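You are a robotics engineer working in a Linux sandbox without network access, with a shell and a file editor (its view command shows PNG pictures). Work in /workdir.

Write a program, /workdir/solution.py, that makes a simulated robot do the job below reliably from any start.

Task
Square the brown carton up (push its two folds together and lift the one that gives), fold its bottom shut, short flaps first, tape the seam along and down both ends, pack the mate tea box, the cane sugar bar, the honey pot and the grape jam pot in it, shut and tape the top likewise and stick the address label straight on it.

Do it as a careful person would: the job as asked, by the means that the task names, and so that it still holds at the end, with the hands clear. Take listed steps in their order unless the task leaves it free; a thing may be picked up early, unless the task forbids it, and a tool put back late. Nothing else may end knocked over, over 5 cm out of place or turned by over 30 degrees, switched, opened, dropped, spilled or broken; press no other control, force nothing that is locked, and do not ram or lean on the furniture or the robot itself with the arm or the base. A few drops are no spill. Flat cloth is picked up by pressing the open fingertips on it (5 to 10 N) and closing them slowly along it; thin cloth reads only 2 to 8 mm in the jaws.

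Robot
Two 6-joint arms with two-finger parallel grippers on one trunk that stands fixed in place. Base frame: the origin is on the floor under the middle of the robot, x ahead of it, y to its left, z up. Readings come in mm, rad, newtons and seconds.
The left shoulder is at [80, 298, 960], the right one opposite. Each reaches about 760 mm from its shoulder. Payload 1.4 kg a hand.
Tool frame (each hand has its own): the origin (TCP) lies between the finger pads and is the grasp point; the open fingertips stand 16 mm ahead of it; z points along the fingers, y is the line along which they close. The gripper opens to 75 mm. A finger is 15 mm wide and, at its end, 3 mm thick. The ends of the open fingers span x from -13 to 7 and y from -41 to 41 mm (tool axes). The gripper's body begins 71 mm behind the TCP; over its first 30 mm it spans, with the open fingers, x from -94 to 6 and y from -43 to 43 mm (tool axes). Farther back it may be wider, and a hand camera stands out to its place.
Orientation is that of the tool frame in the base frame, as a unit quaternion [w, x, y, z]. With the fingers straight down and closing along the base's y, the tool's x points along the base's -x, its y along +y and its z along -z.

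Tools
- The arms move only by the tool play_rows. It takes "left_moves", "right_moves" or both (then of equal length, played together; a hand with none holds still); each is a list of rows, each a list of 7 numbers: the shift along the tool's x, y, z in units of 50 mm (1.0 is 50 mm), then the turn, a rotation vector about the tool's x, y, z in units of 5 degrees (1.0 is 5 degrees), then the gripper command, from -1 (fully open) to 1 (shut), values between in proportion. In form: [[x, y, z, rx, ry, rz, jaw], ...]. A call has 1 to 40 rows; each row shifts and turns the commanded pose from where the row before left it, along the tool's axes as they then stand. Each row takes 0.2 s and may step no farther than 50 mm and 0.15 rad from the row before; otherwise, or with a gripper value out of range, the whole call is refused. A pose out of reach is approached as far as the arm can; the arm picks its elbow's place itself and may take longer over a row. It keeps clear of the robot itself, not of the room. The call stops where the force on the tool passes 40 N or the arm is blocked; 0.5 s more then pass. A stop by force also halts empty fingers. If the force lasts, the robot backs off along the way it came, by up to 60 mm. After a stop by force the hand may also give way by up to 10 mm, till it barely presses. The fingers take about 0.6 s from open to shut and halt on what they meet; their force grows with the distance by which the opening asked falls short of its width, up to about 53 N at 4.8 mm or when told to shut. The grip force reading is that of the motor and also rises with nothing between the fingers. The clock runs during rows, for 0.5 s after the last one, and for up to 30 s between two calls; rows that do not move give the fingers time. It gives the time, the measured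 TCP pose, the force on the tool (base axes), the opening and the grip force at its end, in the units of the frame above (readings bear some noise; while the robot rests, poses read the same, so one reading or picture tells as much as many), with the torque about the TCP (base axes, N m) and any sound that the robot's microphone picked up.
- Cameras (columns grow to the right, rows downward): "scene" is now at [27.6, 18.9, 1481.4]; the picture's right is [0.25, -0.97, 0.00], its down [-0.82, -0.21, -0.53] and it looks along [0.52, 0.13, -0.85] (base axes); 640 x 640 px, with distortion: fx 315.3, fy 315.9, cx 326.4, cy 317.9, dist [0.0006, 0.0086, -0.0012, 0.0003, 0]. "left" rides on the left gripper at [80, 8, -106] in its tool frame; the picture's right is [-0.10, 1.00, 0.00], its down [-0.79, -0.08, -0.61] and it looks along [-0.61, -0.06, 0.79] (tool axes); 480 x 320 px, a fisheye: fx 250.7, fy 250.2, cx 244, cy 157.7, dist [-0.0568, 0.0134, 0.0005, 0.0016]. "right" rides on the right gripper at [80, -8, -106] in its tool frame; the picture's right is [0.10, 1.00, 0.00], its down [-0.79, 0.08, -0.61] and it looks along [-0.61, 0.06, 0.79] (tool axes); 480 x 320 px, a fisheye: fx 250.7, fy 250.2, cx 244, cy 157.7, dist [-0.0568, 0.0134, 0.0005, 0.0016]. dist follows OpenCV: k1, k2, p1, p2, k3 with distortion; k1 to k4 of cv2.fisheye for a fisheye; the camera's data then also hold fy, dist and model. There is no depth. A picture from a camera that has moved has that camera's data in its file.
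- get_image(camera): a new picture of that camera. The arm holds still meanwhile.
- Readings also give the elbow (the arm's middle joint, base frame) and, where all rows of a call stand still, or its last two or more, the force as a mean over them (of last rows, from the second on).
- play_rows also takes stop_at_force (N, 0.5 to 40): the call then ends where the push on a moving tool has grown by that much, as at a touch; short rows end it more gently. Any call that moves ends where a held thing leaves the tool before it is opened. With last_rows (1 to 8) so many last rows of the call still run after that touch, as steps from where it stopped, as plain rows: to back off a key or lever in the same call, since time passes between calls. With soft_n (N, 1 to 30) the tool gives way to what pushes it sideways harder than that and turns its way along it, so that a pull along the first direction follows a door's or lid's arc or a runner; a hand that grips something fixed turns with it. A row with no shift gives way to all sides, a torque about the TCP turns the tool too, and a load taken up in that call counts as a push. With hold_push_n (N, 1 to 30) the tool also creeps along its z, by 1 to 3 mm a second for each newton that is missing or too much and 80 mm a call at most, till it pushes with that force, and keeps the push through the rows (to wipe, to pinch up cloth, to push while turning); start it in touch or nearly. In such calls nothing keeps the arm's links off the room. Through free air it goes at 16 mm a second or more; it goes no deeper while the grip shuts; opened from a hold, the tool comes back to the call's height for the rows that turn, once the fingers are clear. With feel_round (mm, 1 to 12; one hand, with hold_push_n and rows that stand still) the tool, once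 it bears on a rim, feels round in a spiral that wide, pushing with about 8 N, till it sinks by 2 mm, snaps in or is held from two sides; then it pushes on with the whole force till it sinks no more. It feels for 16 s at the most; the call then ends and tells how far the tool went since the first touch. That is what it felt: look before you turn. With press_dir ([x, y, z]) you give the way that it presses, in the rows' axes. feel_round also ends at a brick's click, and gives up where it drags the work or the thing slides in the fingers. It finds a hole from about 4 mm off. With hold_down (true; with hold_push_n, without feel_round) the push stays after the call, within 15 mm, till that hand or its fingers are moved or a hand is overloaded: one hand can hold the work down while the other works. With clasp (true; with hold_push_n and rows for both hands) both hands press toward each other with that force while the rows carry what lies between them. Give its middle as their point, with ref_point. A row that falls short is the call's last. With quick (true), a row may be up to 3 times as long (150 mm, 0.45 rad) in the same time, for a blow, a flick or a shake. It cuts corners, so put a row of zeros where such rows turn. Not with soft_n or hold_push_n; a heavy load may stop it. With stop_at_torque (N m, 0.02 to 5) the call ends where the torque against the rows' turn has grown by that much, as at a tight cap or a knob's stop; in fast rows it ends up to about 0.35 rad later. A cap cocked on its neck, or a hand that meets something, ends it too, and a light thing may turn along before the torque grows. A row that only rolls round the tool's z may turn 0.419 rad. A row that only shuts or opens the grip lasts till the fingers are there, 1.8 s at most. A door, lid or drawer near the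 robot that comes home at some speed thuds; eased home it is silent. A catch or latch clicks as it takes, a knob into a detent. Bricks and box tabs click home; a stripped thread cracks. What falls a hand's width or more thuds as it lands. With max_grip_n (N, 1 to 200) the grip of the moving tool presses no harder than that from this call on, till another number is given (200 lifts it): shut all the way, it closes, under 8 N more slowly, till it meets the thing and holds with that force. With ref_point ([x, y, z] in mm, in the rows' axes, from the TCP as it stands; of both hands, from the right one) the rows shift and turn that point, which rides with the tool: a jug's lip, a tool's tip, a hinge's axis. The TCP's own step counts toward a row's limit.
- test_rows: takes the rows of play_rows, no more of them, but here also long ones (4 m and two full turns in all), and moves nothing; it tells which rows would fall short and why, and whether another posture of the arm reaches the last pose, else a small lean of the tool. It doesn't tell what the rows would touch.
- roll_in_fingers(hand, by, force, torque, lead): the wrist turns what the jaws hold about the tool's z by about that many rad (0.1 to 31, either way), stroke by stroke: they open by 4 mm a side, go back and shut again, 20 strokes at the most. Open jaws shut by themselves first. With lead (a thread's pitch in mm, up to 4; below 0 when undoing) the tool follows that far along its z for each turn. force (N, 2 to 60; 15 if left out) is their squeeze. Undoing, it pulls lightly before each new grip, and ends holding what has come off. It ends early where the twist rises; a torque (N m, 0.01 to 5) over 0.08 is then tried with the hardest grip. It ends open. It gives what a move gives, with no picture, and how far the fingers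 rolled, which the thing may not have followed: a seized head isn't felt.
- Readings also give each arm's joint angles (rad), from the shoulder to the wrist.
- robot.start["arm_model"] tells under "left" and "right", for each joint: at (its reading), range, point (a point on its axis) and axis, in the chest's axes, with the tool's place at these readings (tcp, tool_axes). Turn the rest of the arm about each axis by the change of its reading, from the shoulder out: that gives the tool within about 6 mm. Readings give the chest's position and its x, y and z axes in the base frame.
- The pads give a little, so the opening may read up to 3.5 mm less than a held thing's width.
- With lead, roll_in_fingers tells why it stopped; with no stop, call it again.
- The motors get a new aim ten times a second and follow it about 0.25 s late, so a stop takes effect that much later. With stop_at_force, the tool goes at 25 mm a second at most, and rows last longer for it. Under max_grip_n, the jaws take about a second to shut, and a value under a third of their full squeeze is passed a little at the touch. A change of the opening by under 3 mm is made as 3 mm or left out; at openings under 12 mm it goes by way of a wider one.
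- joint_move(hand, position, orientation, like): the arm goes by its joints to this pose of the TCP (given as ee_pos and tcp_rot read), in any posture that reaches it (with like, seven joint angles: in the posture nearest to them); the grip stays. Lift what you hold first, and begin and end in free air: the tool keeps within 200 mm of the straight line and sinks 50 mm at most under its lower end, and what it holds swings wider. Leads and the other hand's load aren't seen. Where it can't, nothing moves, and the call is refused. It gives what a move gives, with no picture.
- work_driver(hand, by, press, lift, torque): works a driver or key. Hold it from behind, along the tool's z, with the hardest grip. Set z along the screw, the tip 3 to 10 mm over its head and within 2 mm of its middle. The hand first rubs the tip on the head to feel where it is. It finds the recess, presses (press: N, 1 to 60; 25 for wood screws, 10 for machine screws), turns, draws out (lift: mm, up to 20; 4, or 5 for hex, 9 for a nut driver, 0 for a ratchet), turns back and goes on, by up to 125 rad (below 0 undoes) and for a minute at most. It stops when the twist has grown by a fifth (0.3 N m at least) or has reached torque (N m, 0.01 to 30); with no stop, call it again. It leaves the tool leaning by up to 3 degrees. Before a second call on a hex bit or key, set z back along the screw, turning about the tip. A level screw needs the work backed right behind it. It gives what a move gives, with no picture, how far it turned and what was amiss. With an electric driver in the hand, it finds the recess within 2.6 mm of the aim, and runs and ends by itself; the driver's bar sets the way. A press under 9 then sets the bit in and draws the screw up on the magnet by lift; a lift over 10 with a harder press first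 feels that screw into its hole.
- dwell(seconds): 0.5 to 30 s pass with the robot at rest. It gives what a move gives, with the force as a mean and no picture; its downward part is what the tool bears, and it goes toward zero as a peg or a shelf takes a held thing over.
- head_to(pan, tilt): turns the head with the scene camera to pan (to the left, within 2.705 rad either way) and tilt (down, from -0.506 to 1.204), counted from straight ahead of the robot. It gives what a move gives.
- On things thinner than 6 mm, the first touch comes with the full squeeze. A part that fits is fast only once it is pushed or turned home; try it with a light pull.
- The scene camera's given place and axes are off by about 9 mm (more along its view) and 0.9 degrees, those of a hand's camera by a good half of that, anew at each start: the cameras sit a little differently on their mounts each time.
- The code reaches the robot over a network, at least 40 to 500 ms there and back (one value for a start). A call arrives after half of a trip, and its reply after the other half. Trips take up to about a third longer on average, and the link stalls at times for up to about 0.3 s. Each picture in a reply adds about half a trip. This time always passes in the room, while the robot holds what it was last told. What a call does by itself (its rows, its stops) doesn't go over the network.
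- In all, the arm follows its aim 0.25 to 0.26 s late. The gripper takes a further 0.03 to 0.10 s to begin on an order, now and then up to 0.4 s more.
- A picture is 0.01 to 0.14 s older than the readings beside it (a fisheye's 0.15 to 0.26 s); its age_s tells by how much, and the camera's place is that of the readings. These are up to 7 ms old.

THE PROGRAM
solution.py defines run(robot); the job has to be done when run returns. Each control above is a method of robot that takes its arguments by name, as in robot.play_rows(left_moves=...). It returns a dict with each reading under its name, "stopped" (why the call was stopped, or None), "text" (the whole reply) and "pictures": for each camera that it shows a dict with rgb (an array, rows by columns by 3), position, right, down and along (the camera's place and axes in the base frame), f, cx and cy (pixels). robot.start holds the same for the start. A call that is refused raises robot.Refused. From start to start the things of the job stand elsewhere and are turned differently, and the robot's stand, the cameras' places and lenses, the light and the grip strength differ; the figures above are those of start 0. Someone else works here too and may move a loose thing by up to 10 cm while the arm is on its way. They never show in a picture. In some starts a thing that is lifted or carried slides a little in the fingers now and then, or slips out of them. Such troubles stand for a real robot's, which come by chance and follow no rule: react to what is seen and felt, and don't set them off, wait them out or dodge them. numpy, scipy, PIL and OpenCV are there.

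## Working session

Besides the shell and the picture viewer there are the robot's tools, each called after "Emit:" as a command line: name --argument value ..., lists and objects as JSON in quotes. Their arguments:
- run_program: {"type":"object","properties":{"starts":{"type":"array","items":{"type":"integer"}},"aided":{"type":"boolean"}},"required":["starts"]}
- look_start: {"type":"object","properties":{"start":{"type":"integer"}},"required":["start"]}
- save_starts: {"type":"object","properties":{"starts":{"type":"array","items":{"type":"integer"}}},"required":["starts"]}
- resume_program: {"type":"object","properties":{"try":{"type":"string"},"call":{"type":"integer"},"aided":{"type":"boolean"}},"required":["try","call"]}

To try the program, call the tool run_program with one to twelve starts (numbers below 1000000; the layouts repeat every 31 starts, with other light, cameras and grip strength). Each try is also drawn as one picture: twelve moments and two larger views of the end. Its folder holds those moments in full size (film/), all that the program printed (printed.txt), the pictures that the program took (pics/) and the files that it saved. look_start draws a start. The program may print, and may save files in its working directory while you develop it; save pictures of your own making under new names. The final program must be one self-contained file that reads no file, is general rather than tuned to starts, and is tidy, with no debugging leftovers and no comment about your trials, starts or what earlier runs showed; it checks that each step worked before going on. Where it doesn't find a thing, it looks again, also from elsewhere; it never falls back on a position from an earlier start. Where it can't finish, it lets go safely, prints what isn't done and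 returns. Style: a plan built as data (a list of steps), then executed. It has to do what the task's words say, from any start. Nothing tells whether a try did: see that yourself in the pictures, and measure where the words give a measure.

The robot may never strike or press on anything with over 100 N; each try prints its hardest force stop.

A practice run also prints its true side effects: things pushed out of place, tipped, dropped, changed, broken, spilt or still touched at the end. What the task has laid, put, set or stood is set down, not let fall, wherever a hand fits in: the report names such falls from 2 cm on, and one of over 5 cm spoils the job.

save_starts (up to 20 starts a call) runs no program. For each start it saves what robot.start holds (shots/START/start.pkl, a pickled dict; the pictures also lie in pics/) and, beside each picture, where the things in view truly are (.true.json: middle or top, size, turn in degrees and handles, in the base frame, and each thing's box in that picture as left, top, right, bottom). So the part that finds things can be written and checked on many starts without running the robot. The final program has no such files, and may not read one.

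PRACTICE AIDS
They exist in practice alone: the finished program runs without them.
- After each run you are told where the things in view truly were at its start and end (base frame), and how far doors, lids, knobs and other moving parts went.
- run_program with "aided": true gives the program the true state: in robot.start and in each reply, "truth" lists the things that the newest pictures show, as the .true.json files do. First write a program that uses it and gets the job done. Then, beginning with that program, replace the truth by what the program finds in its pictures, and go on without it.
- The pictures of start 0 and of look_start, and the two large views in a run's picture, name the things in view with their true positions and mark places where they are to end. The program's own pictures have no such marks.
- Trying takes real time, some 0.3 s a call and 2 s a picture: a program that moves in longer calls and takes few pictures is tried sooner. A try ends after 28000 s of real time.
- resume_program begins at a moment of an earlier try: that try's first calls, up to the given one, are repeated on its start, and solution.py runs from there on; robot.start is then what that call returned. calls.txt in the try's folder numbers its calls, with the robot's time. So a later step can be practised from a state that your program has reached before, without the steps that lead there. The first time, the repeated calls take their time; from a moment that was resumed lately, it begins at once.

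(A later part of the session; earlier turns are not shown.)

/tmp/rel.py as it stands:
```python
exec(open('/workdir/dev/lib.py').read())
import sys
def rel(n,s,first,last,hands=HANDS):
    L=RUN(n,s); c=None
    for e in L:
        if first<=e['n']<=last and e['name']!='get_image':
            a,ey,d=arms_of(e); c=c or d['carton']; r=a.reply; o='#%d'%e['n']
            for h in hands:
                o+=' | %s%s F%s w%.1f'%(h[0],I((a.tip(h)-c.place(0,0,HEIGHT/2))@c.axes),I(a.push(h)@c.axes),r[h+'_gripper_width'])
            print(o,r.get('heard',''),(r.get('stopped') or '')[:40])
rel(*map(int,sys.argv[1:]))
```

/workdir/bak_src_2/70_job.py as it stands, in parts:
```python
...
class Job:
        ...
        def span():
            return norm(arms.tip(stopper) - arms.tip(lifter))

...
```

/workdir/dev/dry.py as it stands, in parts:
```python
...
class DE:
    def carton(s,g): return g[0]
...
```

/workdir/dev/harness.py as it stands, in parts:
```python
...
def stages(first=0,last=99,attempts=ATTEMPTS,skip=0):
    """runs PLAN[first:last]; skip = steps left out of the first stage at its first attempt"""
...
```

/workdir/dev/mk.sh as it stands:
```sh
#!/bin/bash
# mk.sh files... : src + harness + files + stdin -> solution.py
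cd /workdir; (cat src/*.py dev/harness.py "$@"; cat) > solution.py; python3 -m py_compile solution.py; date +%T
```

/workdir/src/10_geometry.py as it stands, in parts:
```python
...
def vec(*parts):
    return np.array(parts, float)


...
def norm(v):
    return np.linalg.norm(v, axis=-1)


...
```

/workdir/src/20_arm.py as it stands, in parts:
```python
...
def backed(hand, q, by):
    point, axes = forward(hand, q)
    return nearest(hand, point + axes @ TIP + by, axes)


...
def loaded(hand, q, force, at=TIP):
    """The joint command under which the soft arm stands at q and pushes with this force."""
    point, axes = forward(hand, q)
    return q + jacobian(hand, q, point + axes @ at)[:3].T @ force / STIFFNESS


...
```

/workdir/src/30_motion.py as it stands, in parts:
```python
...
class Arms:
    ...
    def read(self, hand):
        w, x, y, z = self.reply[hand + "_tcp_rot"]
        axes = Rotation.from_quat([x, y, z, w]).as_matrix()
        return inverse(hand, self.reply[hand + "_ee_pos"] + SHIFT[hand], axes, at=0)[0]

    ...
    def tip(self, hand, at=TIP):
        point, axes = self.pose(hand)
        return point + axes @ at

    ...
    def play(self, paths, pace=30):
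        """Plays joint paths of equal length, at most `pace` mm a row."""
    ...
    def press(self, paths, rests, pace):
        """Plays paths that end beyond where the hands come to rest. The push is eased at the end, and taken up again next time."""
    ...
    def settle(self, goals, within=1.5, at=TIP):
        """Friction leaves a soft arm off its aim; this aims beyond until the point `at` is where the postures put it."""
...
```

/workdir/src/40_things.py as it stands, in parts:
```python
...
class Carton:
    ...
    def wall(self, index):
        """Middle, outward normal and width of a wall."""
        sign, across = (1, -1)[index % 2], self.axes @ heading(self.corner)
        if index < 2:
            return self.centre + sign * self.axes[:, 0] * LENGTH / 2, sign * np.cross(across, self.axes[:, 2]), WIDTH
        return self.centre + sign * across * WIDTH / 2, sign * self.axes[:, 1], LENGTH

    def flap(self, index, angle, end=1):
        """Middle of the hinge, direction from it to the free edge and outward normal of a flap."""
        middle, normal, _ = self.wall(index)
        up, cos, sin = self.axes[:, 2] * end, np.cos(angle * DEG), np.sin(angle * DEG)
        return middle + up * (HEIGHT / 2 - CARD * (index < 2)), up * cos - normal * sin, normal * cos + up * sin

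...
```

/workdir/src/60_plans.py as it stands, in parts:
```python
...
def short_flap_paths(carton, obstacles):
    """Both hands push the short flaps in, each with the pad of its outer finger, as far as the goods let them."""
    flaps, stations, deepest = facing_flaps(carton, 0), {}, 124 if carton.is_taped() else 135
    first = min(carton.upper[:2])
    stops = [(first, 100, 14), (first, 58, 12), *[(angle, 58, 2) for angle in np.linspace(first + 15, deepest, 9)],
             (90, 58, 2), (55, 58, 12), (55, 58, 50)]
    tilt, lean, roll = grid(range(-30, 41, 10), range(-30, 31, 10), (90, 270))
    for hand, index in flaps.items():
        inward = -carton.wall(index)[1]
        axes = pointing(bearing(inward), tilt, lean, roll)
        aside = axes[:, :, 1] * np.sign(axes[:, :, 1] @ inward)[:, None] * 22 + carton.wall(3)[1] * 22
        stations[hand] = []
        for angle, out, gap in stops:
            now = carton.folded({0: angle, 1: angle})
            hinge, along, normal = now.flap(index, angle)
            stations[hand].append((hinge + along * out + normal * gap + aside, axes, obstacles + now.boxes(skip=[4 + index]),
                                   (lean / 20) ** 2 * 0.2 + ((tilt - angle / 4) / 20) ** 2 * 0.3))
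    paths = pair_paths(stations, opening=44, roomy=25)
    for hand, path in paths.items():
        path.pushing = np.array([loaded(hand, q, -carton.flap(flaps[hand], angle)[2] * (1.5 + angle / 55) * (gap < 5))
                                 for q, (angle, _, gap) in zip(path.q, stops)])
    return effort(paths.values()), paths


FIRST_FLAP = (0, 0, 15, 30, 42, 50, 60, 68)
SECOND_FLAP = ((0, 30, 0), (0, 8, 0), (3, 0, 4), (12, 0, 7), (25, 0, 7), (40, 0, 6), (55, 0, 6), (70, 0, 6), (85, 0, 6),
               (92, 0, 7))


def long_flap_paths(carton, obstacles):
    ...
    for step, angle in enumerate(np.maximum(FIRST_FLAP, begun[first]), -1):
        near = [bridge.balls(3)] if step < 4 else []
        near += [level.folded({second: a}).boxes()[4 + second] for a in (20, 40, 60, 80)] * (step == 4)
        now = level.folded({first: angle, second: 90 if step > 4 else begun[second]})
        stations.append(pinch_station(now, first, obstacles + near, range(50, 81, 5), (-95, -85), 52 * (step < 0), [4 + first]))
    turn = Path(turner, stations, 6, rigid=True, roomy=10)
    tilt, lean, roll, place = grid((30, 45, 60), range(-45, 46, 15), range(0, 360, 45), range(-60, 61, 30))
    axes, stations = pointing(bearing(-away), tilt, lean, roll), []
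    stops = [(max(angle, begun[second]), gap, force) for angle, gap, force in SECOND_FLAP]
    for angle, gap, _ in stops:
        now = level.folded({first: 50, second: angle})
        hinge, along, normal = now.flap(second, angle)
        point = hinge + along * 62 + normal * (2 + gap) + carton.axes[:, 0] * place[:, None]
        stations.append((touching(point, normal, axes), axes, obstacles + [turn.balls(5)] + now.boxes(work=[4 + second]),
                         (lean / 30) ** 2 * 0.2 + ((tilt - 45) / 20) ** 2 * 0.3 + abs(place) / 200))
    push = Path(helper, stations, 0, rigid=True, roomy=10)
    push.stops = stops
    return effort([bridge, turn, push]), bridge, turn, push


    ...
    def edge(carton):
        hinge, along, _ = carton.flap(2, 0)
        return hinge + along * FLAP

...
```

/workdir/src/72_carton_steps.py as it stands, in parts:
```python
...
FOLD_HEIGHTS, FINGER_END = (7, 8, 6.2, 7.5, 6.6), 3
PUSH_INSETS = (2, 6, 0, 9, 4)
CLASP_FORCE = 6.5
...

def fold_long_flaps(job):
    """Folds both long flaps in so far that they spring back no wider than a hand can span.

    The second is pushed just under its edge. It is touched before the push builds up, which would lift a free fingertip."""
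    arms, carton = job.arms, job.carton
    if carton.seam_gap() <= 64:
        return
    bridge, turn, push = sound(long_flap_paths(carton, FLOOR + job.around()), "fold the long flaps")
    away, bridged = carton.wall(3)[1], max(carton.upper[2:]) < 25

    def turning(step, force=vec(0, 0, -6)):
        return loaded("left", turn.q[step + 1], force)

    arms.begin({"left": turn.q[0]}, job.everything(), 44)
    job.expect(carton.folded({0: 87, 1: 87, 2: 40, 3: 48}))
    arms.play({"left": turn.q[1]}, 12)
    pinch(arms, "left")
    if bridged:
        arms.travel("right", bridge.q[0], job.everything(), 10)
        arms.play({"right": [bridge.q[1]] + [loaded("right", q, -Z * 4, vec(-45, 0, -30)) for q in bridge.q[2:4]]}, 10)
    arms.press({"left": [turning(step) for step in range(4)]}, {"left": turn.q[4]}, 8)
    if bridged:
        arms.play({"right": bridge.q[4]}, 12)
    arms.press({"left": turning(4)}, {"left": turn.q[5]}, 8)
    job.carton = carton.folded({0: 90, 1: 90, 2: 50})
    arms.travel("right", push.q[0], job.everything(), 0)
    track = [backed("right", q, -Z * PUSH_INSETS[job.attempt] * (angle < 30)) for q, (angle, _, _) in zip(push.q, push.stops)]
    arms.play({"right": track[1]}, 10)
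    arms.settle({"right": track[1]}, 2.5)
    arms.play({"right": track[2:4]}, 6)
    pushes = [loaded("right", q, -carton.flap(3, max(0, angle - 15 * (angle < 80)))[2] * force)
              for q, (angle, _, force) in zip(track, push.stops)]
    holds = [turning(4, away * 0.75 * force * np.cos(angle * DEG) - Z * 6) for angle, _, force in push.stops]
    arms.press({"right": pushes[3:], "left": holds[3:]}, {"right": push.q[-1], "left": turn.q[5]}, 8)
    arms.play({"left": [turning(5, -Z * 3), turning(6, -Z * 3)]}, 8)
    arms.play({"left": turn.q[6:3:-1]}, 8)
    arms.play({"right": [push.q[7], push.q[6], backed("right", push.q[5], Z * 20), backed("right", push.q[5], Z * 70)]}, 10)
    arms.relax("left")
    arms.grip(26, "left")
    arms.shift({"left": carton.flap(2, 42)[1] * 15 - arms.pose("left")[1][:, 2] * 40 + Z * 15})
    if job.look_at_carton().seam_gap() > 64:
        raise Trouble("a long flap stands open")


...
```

```bash
cd /workdir; python3 - <<'EOF'
def sub(f,a,b):
    t=open('src/'+f).read(); assert t.count(a)==1,(f,a); open('src/'+f,'w').write(t.replace(a,b))
sub('60_plans.py','''FIRST_FLAP = (0, 0, 15, 30, 42, 50, 60, 68)
SECOND_FLAP = ((0, 30, 0), (0, 8, 0), (3, 0, 4), (12, 0, 7), (25, 0, 7), (40, 0, 6), (55, 0, 6), (70, 0, 6), (85, 0, 6),
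               (92, 0, 7))
''','''# The angles of the first long flap; and those of the second, with the fingertips' distance from its hinge and face, and their push.
FIRST_FLAP = (0, 0, 15, 30, 42, 50, 60, 68)
SECOND_FLAP = ((0, 61, 30, 0), (0, 61, 8, 0), (3, 61, 0, 0), (12, 61, 0, 0), (18, 62, 0, 3.5), (26, 64, 0, 5), (35, 67, 0, 6),
               (45, 69, 0, 6.5), (57, 69, 0, 6.5), (70, 68, 0, 6.5), (84, 65, 0, 6.5), (92, 62, 0, 7))
''')
sub('60_plans.py','''    stops = [(max(angle, begun[second]), gap, force) for angle, gap, force in SECOND_FLAP]
    for angle, gap, _ in stops:''','''    stops = [(max(angle, begun[second]), *rest) for angle, *rest in SECOND_FLAP]
    for angle, out, gap, _ in stops:''')
sub('60_plans.py','along * 62 + normal','along * out + normal')
sub('60_plans.py','''((tilt - 45) / 20) ** 2 * 0.3 + abs(place) / 200))
    push =''','''((tilt - 45) / 20) ** 2 * 0.3 + abs(place) / 200 + 2 * (roll > 0)))
    push =''')
t=open('src/72_carton_steps.py').read()
a=t.index('    track = [backed'); b=t.index('    arms.play({"left": [turning(5')
t=t[:a]+'''    push_flap(arms, carton, push, PUSH_INSETS[job.attempt], turn.q[5])
'''+t[b:]
t=t.replace('''[push.q[7], push.q[6], backed("right", push.q[5], Z * 20), backed("right", push.q[5], Z * 70)]''','''[push.q[9], push.q[8], backed("right", push.q[7], Z * 20), backed("right", push.q[7], Z * 70)]''')
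t=t.replace('''def fold_long_flaps(job):
    """Folds both long flaps in so far that they spring back no wider than a hand can span.

    The second is pushed just under its edge. It is touched before the push builds up, which would lift a free fingertip."""''','''def push_flap(arms, carton, push, inset, hold):
    """The right hand pushes the second long flap in, while the left one holds the carton against that.

    The fingertips would slip over the edge or down to the hinge, so they touch before they push, and are steered."""
    first, *touch = (backed("right", q, -Z * inset) for q in push.q[1:4])
    arms.play({"right": first}, 10)
    arms.settle({"right": first}, 2.5)
    arms.play({"right": touch}, 6)
    trim = -inset
    for q, (angle, out, _, force) in zip(push.q[4:], push.stops[4:]):
        hinge, along, _ = carton.flap(3, angle)
        against = carton.flap(3, angle - 15 * (angle < 80))[2] * force
        arms.press({"right": loaded("right", backed("right", q, along * trim), -against),
                    "left": loaded("left", hold, against * vec(0.75, 0.75, 0) - Z * 6)}, {"right": q, "left": hold}, 7)
        miss = out + 1 - inset - norm(np.cross(arms.tip("right") - hinge, carton.axes[:, 0]))
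        trim = np.clip(trim + 0.6 * miss, -20, 12)


def fold_long_flaps(job):
    """Folds both long flaps in so far that they spring back no wider than a hand can span."""''')
t=t.replace('''    away, bridged = carton.wall(3)[1], max(carton.upper[2:]) < 25
''','''    bridged = max(carton.upper[2:]) < 25
''').replace('PUSH_INSETS = (2, 6, 0, 9, 4)','PUSH_INSETS = (0, 5, -2, 9, 3)')
open('src/72_carton_steps.py','w').write(t)
EOF
sed -n '/^def fold_long_flaps/,/^def upend/p' src/72_carton_steps.py; dev/mk.sh dev/_r.py <<'EOF'
def main(a): stages(4,5,attempts=1,skip=2)
EOF
```

```text
def fold_long_flaps(job):
    """Folds both long flaps in so far that they spring back no wider than a hand can span."""
    arms, carton = job.arms, job.carton
    if carton.seam_gap() <= 64:
        return
    bridge, turn, push = sound(long_flap_paths(carton, FLOOR + job.around()), "fold the long flaps")
    bridged = max(carton.upper[2:]) < 25

    def turning(step, force=vec(0, 0, -6)):
        return loaded("left", turn.q[step + 1], force)

    arms.begin({"left": turn.q[0]}, job.everything(), 44)
    job.expect(carton.folded({0: 87, 1: 87, 2: 40, 3: 48}))
    arms.play({"left": turn.q[1]}, 12)
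    pinch(arms, "left")
    if bridged:
        arms.travel("right", bridge.q[0], job.everything(), 10)
        arms.play({"right": [bridge.q[1]] + [loaded("right", q, -Z * 4, vec(-45, 0, -30)) for q in bridge.q[2:4]]}, 10)
    arms.press({"left": [turning(step) for step in range(4)]}, {"left": turn.q[4]}, 8)
    if bridged:
        arms.play({"right": bridge.q[4]}, 12)
    arms.press({"left": turning(4)}, {"left": turn.q[5]}, 8)
    job.carton = carton.folded({0: 90, 1: 90, 2: 50})
    arms.travel("right", push.q[0], job.everything(), 0)
    push_flap(arms, carton, push, PUSH_INSETS[job.attempt], turn.q[5])
    arms.play({"left": [turning(5, -Z * 3), turning(6, -Z * 3)]}, 8)
    arms.play({"left": turn.q[6:3:-1]}, 8)
    arms.play({"right": [push.q[9], push.q[8], backed("right", push.q[7], Z * 20), backed("right", push.q[7], Z * 70)]}, 10)
    arms.relax("left")
    arms.grip(26, "left")
    arms.shift({"left": carton.flap(2, 42)[1] * 15 - arms.pose("left")[1][:, 2] * 40 + Z * 15})
    if job.look_at_carton().seam_gap() > 64:
        raise Trouble("a long flap stands open")


def upend(job):
00:19:58
```

Emit:
resume_program --try "117_start146" --call 183 --aided true

```text
start 146: the program ran to its end; ended at 440 s after 28 calls; force stops 0; side effects: none; picture: runs/120_start146/film.png
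truly, at the start (base frame, mm): mate tea box middle [398.0, 176.0, 761.0], turned -141.0 degrees; brown carton inside top [494.0, -1.0, 818.0], turned -119.0 degrees; cane sugar bar middle [526.0, 342.0, 758.0], turned -47.0 degrees; honey pot middle [386.0, -330.0, 763.0], turned 79.0 degrees; grape jam pot middle [526.0, -347.0, 763.0], turned -152.0 degrees; address label middle [636.0, 203.0, 815.0], turned -92.0 degrees; brown carton back bottom flap middle [383.0, -111.0, 751.0], turned to 0.0 degrees (shut 90.0, open 0.0); brown carton back wall middle [461.0, -154.0, 751.0], turned to 178.0 degrees (shut 90.0, open 0.0); brown carton left bottom flap middle [475.0, 49.0, 748.0], turned to 0.0 degrees (shut 90.0, open 0.0); brown carton front bottom flap middle [455.0, 20.0, 742.0], turned to 0.0 degrees (shut 90.0, open 0.0); brown carton back top flap middle [539.0, -196.0, 751.0], turned to 0.0 degrees (shut 90.0, open 0.0); brown carton left wall middle [550.0, 8.0, 748.0], turned to 2.0 degrees (shut 90.0, open 0.0); label feeder middle [662.0, 202.0, 777.0], turned -92.0 degrees; brown carton front top flap middle [611.0, -65.0, 742.0], turned to 0.0 degrees (shut 90.0, open 0.0); brown carton left top flap middle [624.0, -32.0, 748.0], turned to 0.0 degrees (shut 90.0, open 0.0)
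truly, at the end (base frame, mm): brown carton middle [411.0, -44.0, 866.0], turned -55.0 degrees; mate tea box middle [378.0, 328.0, 761.0], turned -175.0 degrees; brown carton inside top [474.0, 0.0, 911.0], turned -55.0 degrees; cane sugar bar middle [526.0, 342.0, 758.0], turned -47.0 degrees; honey pot middle [431.0, -420.0, 763.0], turned 44.0 degrees; grape jam pot middle [602.0, -395.0, 763.0], turned -171.0 degrees; address label middle [636.0, 203.0, 815.0], turned -92.0 degrees; red tape gun middle [524.0, -530.0, 769.0], turned 41.0 degrees; brown carton left wall middle [411.0, 92.0, 866.0], turned to 89.4 degrees (shut 90.0, open 0.0); brown carton left bottom flap middle [433.0, 60.0, 917.0], turned to 84.5 degrees (shut 90.0, open 0.0); brown carton front bottom flap middle [412.0, -43.0, 955.0], turned to 1.2 degrees (shut 90.0, open 0.0)
truly, parts that move: brown carton back bottom flap turns from 90 (shut) to 0 (open) degrees: 0 at the start, -1.5 to 68.7 on the way, 35 at the end; brown carton back wall turns from 90 (shut) to 0 (open) degrees: 178 at the start, 87.7 to 178 on the way, 90.6 at the end; brown carton left bottom flap turns from 90 (shut) to 0 (open) degrees: 0 at the start, 0 to 106.2 on the way, 84.5 at the end; brown carton front bottom flap turns from 90 (shut) to 0 (open) degrees: 0 at the start, -1.5 to 12.3 on the way, 1.2 at the end; brown carton back top flap turns from 90 (shut) to 0 (open) degrees: 0 at the start, 0 to 2.5 on the way, 0.5 at the end; brown carton left wall turns from 90 (shut) to 0 (open) degrees: 2 at the start, 2 to 92.3 on the way, 89.4 at the end; brown carton front top flap turns from 90 (shut) to 0 (open) degrees: 0 at the start, -3.2 to 1.5 on the way, 0.1 at the end; brown carton left top flap turns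 from 90 (shut) to 0 (open) degrees: 0 at the start, 0 to 0.3 on the way, 0.3 at the end
Trouble fold the bottom shut a long flap stands open
```

```bash
cd /workdir; cat runs/120_*/out.txt | cut -c1-150; OMP_NUM_THREADS=1 python3 /tmp/rel.py 120 146 192 999 | head -16
```

```text
#211 LOOK 335/0.80 256/0.50 C[476   2 868] yaw -56 up [ 0  0 57] corner 91 U[-2 82 37  0] L[0 0 0 0] ERR [1 3 1] -0 1 [-88  -3   2  -2] 
#211 TROUBLE fold the bottom shut: a long flap stands open [('succeeds', 2806), ('fold_long_flaps', 2171)]
GAVE UP fold the bottom shut
#192 | l[-93 37 30] F[3 2 -6] w2.6 | r[-1 -113 62] F[0 1 0] w0.0  
#193 | l[-93 37 30] F[3 2 -6] w2.6 | r[-2 -94 61] F[0 1 -1] w0.0  
#194 | l[-93 37 30] F[3 2 -6] w2.6 | r[-2 -73 60] F[0 1 -1] w0.0  
#195 | l[-92 37 30] F[2 -1 -5] w2.6 | r[-2 -61 66] F[0 4 -1] w0.0  
#196 | l[-94 40 30] F[1 -3 -5] w2.6 | r[-2 -54 61] F[0 5 -2] w0.0  
#197 | l[-96 44 30] F[0 -5 -4] w2.6 | r[1 -47 53] F[0 6 -2] w0.0  
#198 | l[-99 48 29] F[2 -5 -5] w2.9 | r[4 -44 38] F[-1 6 -2] w0.0  
#199 | l[-103 52 29] F[4 -5 -5] w2.9 | r[7 -41 17] F[-1 7 -1] w0.0  
#200 | l[-105 55 29] F[4 -4 -5] w2.9 | r[7 -38 5] F[-1 8 -4] w0.0  
#201 | l[-107 59 28] F[4 -4 -5] w2.9 | r[6 -34 -5] F[-1 7 -8] w0.0  
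#202 | l[-108 60 28] F[3 -4 -5] w2.9 | r[6 -32 -7] F[-1 7 -11] w0.0  
#203 | l[-109 54 15] F[1 -7 -1] w2.6 | r[5 -32 -7] F[-1 7 -11] w0.0  
#204 | l[-106 67 37] F[0 -7 1] w2.9 | r[5 -31 -7] F[-1 7 -11] w0.0  
#205 | l[-95 53 40] F[-1 -3 1] w2.6 | r[-1 -29 119] F[0 0 1] w0.0  
#206 | l[-96 55 41] F[1 0 -1] w2.6 | r[0 -29 119] F[0 0 1] w0.0  
#207 | l[-96 54 41] F[1 0 0] w25.6 | r[0 -29 119] F[0 0 1] w0.0  
```

```bash
cd /workdir; wc -l src/*.py; grep -n "SECOND_FLAP" -r src; diff <(cat src/*.py) runs/119_start146/solution.py | head -150
```

```text
   125 src/10_geometry.py
    44 src/15_camera.py
   219 src/20_arm.py
   244 src/30_motion.py
   177 src/40_things.py
   375 src/50_vision.py
    76 src/55_eyes.py
   313 src/60_plans.py
   147 src/62_gun_plans.py
    75 src/64_goods_plans.py
    52 src/66_label_plans.py
    88 src/70_job.py
   276 src/72_carton_steps.py
   214 src/74_tape_steps.py
    69 src/76_goods_steps.py
   101 src/78_label_steps.py
    78 src/80_plan.py
  2673 total
src/60_plans.py:227:SECOND_FLAP = ((0, 61, 30, 0), (0, 61, 8, 0), (3, 61, 0, 0), (12, 61, 0, 0), (18, 62, 0, 3.5), (26, 64, 0, 5), (35, 67, 0, 6),
src/60_plans.py:250:    stops = [(max(angle, begun[second]), *rest) for angle, *rest in SECOND_FLAP]
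1485d1484
< # The angles of the first long flap; and those of the second, with the fingertips' distance from its hinge and face, and their push.
1487,1488c1486,1487
< SECOND_FLAP = ((0, 61, 30, 0), (0, 61, 8, 0), (3, 61, 0, 0), (12, 61, 0, 0), (18, 62, 0, 3.5), (26, 64, 0, 5), (35, 67, 0, 6),
<                (45, 69, 0, 6.5), (57, 69, 0, 6.5), (70, 68, 0, 6.5), (84, 65, 0, 6.5), (92, 62, 0, 7))
---
> SECOND_FLAP = ((0, 30, 0), (0, 8, 0), (3, 0, 4), (12, 0, 7), (25, 0, 7), (40, 0, 6), (55, 0, 6), (70, 0, 6), (85, 0, 6),
>                (92, 0, 7))
1510,1511c1509,1510
<     stops = [(max(angle, begun[second]), *rest) for angle, *rest in SECOND_FLAP]
<     for angle, out, gap, _ in stops:
---
>     stops = [(max(angle, begun[second]), gap, force) for angle, gap, force in SECOND_FLAP]
>     for angle, gap, _ in stops:
1514c1513
<         point = hinge + along * out + normal * (2 + gap) + carton.axes[:, 0] * place[:, None]
---
>         point = hinge + along * 62 + normal * (2 + gap) + carton.axes[:, 0] * place[:, None]
1516c1515
<                          (lean / 30) ** 2 * 0.2 + ((tilt - 45) / 20) ** 2 * 0.3 + abs(place) / 200 + 2 * (roll > 0)))
---
>                          (lean / 30) ** 2 * 0.2 + ((tilt - 45) / 20) ** 2 * 0.3 + abs(place) / 200))
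1940c1939
< PUSH_INSETS = (0, 5, -2, 9, 3)
---
> PUSH_INSETS = (2, 6, 0, 9, 4)
2121,2138d2119
< def push_flap(arms, carton, push, inset, hold):
<     """The right hand pushes the second long flap in, while the left one holds the carton against that.
< 
<     The fingertips would slip over the edge or down to the hinge, so they touch before they push, and are steered."""
<     first, *touch = (backed("right", q, -Z * inset) for q in push.q[1:4])
<     arms.play({"right": first}, 10)
<     arms.settle({"right": first}, 2.5)
<     arms.play({"right": touch}, 6)
<     trim = -inset
<     for q, (angle, out, _, force) in zip(push.q[4:], push.stops[4:]):
<         hinge, along, _ = carton.flap(3, angle)
<         against = carton.flap(3, angle - 15 * (angle < 80))[2] * force
<         arms.press({"right": loaded("right", backed("right", q, along * trim), -against),
<                     "left": loaded("left", hold, against * vec(0.75, 0.75, 0) - Z * 6)}, {"right": q, "left": hold}, 7)
<         miss = out + 1 - inset - norm(np.cross(arms.tip("right") - hinge, carton.axes[:, 0]))
<         trim = np.clip(trim + 0.6 * miss, -20, 12)
< 
< 
2140c2121,2123
<     """Folds both long flaps in so far that they spring back no wider than a hand can span."""
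---
>     """Folds both long flaps in so far that they spring back no wider than a hand can span.
> 
>     The second is pushed just under its edge. It is touched before the push builds up, which would lift a free fingertip."""
2145c2128
<     bridged = max(carton.upper[2:]) < 25
---
>     away, bridged = carton.wall(3)[1], max(carton.upper[2:]) < 25
2163c2146,2153
<     push_flap(arms, carton, push, PUSH_INSETS[job.attempt], turn.q[5])
---
>     track = [backed("right", q, -Z * PUSH_INSETS[job.attempt] * (angle < 30)) for q, (angle, _, _) in zip(push.q, push.stops)]
>     arms.play({"right": track[1]}, 10)
>     arms.settle({"right": track[1]}, 2.5)
>     arms.play({"right": track[2:4]}, 6)
>     pushes = [loaded("right", q, -carton.flap(3, max(0, angle - 15 * (angle < 80)))[2] * force)
>               for q, (angle, _, force) in zip(track, push.stops)]
>     holds = [turning(4, away * 0.75 * force * np.cos(angle * DEG) - Z * 6) for angle, _, force in push.stops]
>     arms.press({"right": pushes[3:], "left": holds[3:]}, {"right": push.q[-1], "left": turn.q[5]}, 8)
2166c2156
<     arms.play({"right": [push.q[9], push.q[8], backed("right", push.q[7], Z * 20), backed("right", push.q[7], Z * 70)]}, 10)
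---
>     arms.play({"right": [push.q[7], push.q[6], backed("right", push.q[5], Z * 20), backed("right", push.q[5], Z * 70)]}, 10)
2673a2664,2834
> 
> 
> # ---- dev harness (not in the final program)
> import pickle, sys, time, traceback, base64
> np.set_printoptions(precision=1,suppress=True,linewidth=170)
> OUT=open('out.txt','w')
> def log(*a): print(*a,file=OUT,flush=True)
> FRICTION = vec(0.5, 0.8, 0.8, 0.1, 0.08, 0.08)
> def _push(self, hand, at=TIP):
>     q = self.joints(hand)
>     torque = STIFFNESS * (self.aimed(hand) - self.bearing_load(hand, q))
>     lever = jacobian(hand, q, self.tip(hand, at))[:3].T
>     return np.linalg.lstsq(lever / FRICTION[:, None], torque / FRICTION, rcond=None)[0]
> Arms.push=_push
> class Spy:
>     def __init__(s,robot):
>         s.r=robot; s.Refused=robot.Refused; s.start=robot.start; s.T={}; s.n=0; s.calls=[]; s.arms=None; s.snap=None; s.note(robot.start)
>         if 'RESUME' in globals(): s.n=RESUME['n']; s.T=RESUME['T']; s.start=dict(RESUME['reply'])
>     def note(s,r):
>         for t in r.get('truth',[]):
>             o=s.T.get(t['name'])
>             if o and 'carton' not in t['name'] and 'gun' not in t['name'] and 'centre' in t and t['centre'][2]<790 and np.linalg.norm(np.subtract(t['centre'],o['centre']))>7: log('#%d MOVED'%s.n,t['name'],np.round(o['centre']),'->',np.round(t['centre']),t.get('tilt'),'since',o['n'])
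>         for t in r.get('truth',[]): s.T[t['name'].replace('brown carton ','')]=dict(t,n=s.n)
>     def __getattr__(s,name):
>         def f(**kw):
>             r=getattr(s.r,name)(**kw); s.n+=1; s.note(r); a=s.arms
>             last=r if 'left_ee_pos' in r else a.reply
>             s.calls.append(dict(n=s.n,name=name,kw=kw if name!='play_rows' else list(kw),T=dict(s.T),pictures=r.get('pictures'),truth=r.get('truth'),aim=dict(a.aim),asked=dict(a.asked),
>                 reply={k:v for k,v in last.items() if k not in('text','pictures','truth')},snap=s.snap and s.snap(),where=[f.name for f in traceback.extract_stack()[-7:-1]]))
>             if r.get('stopped'): log('#%d STOP'%s.n,r['stopped'][:200])
>             if 'thud' in r.get('heard',''): log('#%d HEARD'%s.n,r['heard'])
>             for k in r:
>                 if 'out of reach' in k: log('#%d SHORT'%s.n,k[:5],r[k][:120])
>             return r
>         return f
>     def save(s): pickle.dump(dict(start=s.r.start,log=s.calls),open('log.pkl','wb'))
> def pic(c): return SPY.arms.call('get_image',camera=c)['pictures'][c]
> def true_carton(T=None):
>     """z axis: toward the bottom flaps, or up when it stands; from the newest truth of any parts"""
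>     T=T or SPY.T; fl={k:v for k,v in T.items() if k.endswith('flap')}; new=max(v.get('n',0) for v in fl.values())
>     from scipy.optimize import least_squares
>     idx={'right':0,'left':1,'back':2,'front':3}
>     th=max([(T[k].get('n',0),abs(180*(k[0]=='b')-T[k]['now'])) for k in ('right wall','left wall','back wall') if k in T])[1]
>     def build(p):
>         ang=lambda e:[T.get('%s %s flap'%(n,e),{'now':0})['now'] for n in idx]
>         return Carton(p[:3],from_rotvec(p[3:]),ang('bottom'),ang('top'),th)
>     def res(p):
>         c=build(p); r=[]
>         for k,v in T.items():
>             w=k.split(); wt=1 if v.get('n',0)>=new else 1e-3
>             if k=='brown carton': r+=list((c.wall(3)[0]-v['centre'])*wt)
>             elif w[-1]=='wall': r+=list((c.wall(idx[w[0]])[0]-v['centre'])*wt)
>             elif w[-1]=='flap':
>                 h,d,n=c.flap(idx[w[0]],v['now'],1 if w[1]=='bottom' else -1); r+=list((h-v['pivot'])*wt)+list((h+d*37.5-v['centre'])*wt)
>         return np.array(r)
>     s=min((least_squares(res,np.r_[450,0,830,to_rotvec(rot_z(y)@r)]) for y in (-80,10,100,190) for r in (rot_x(0),rot_x(90),rot_x(170),rot_y(90),rot_y(-90))),key=lambda s:s.cost)
>     c=build(s.x)
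>     if c.axes[2,2]<-.7: c=Carton(c.centre,c.axes*vec(1,-1,-1),[c.lower[i] for i in (0,1,3,2)],[c.upper[i] for i in (0,1,3,2)],180-th)
>     return c
> def cs(c): return 'C%s yaw %.0f up %s corner %.0f U%s L%s'%(c.centre.round().astype(int),bearing(c.axes[:,0]) if abs(c.axes[2,0])<.7 else bearing(c.axes[:,1])-90,(c.axes[:,2]*57.3).round().astype(int),c.corner,np.round(c.upper).astype(int),np.round(c.lower).astype(int))
> def like(c,e):
>     if e is None: return c
>     o=[c,c.half_round(0)]
>     if max(c.upper+c.lower)>80 and max(e.upper+e.lower)>80 and min(max(e.upper),max(e.lower))<30: o=[k for k in o if (max(k.lower)>80)==(max(e.lower)>80)] or o
>     return max(o+[k.half_round(2) for k in o],key=lambda k:(k.axes*e.axes).sum())
> def tru(T):
>     return {k:vec(*(T[n]['centre']+rot_z(T[n]['yaw'])@vec(28,9.5,0)*(k=='gun'))[:2],T[n]['yaw']+90*(k=='label')) for k,n in TN.items() if n in T}
> def perr(k,p,t): d=p-t; d[2]=wrap(d[2],{'gun':360,'label':360,'honey':.01,'jam':.01}.get(k,180)); return d
> def cerr(c):
>     if not SPY.T: return ''
>     t=like(true_carton(),c); return 'ERR %s %.0f %.0f %s'%((c.centre-t.centre).round().astype(int),wrap(bearing(c.axes[:,0])-bearing(t.axes[:,0])),c.corner-t.corner,np.round(vec(*c.upper)-t.upper).astype(int))
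> def freeze(v):
>     if isinstance(v,dict): return {k:freeze(x) for k,x in v.items()}
>     if isinstance(v,(list,tuple)): return [freeze(x) for x in v]
>     if type(v).__name__ in globals() and hasattr(v,'__dict__'): return {'__c':type(v).__name__,**freeze(vars(v))}
>     return v
> def thaw(v):
>     if isinstance(v,list): return [thaw(x) for x in v]
>     if isinstance(v,dict):
```

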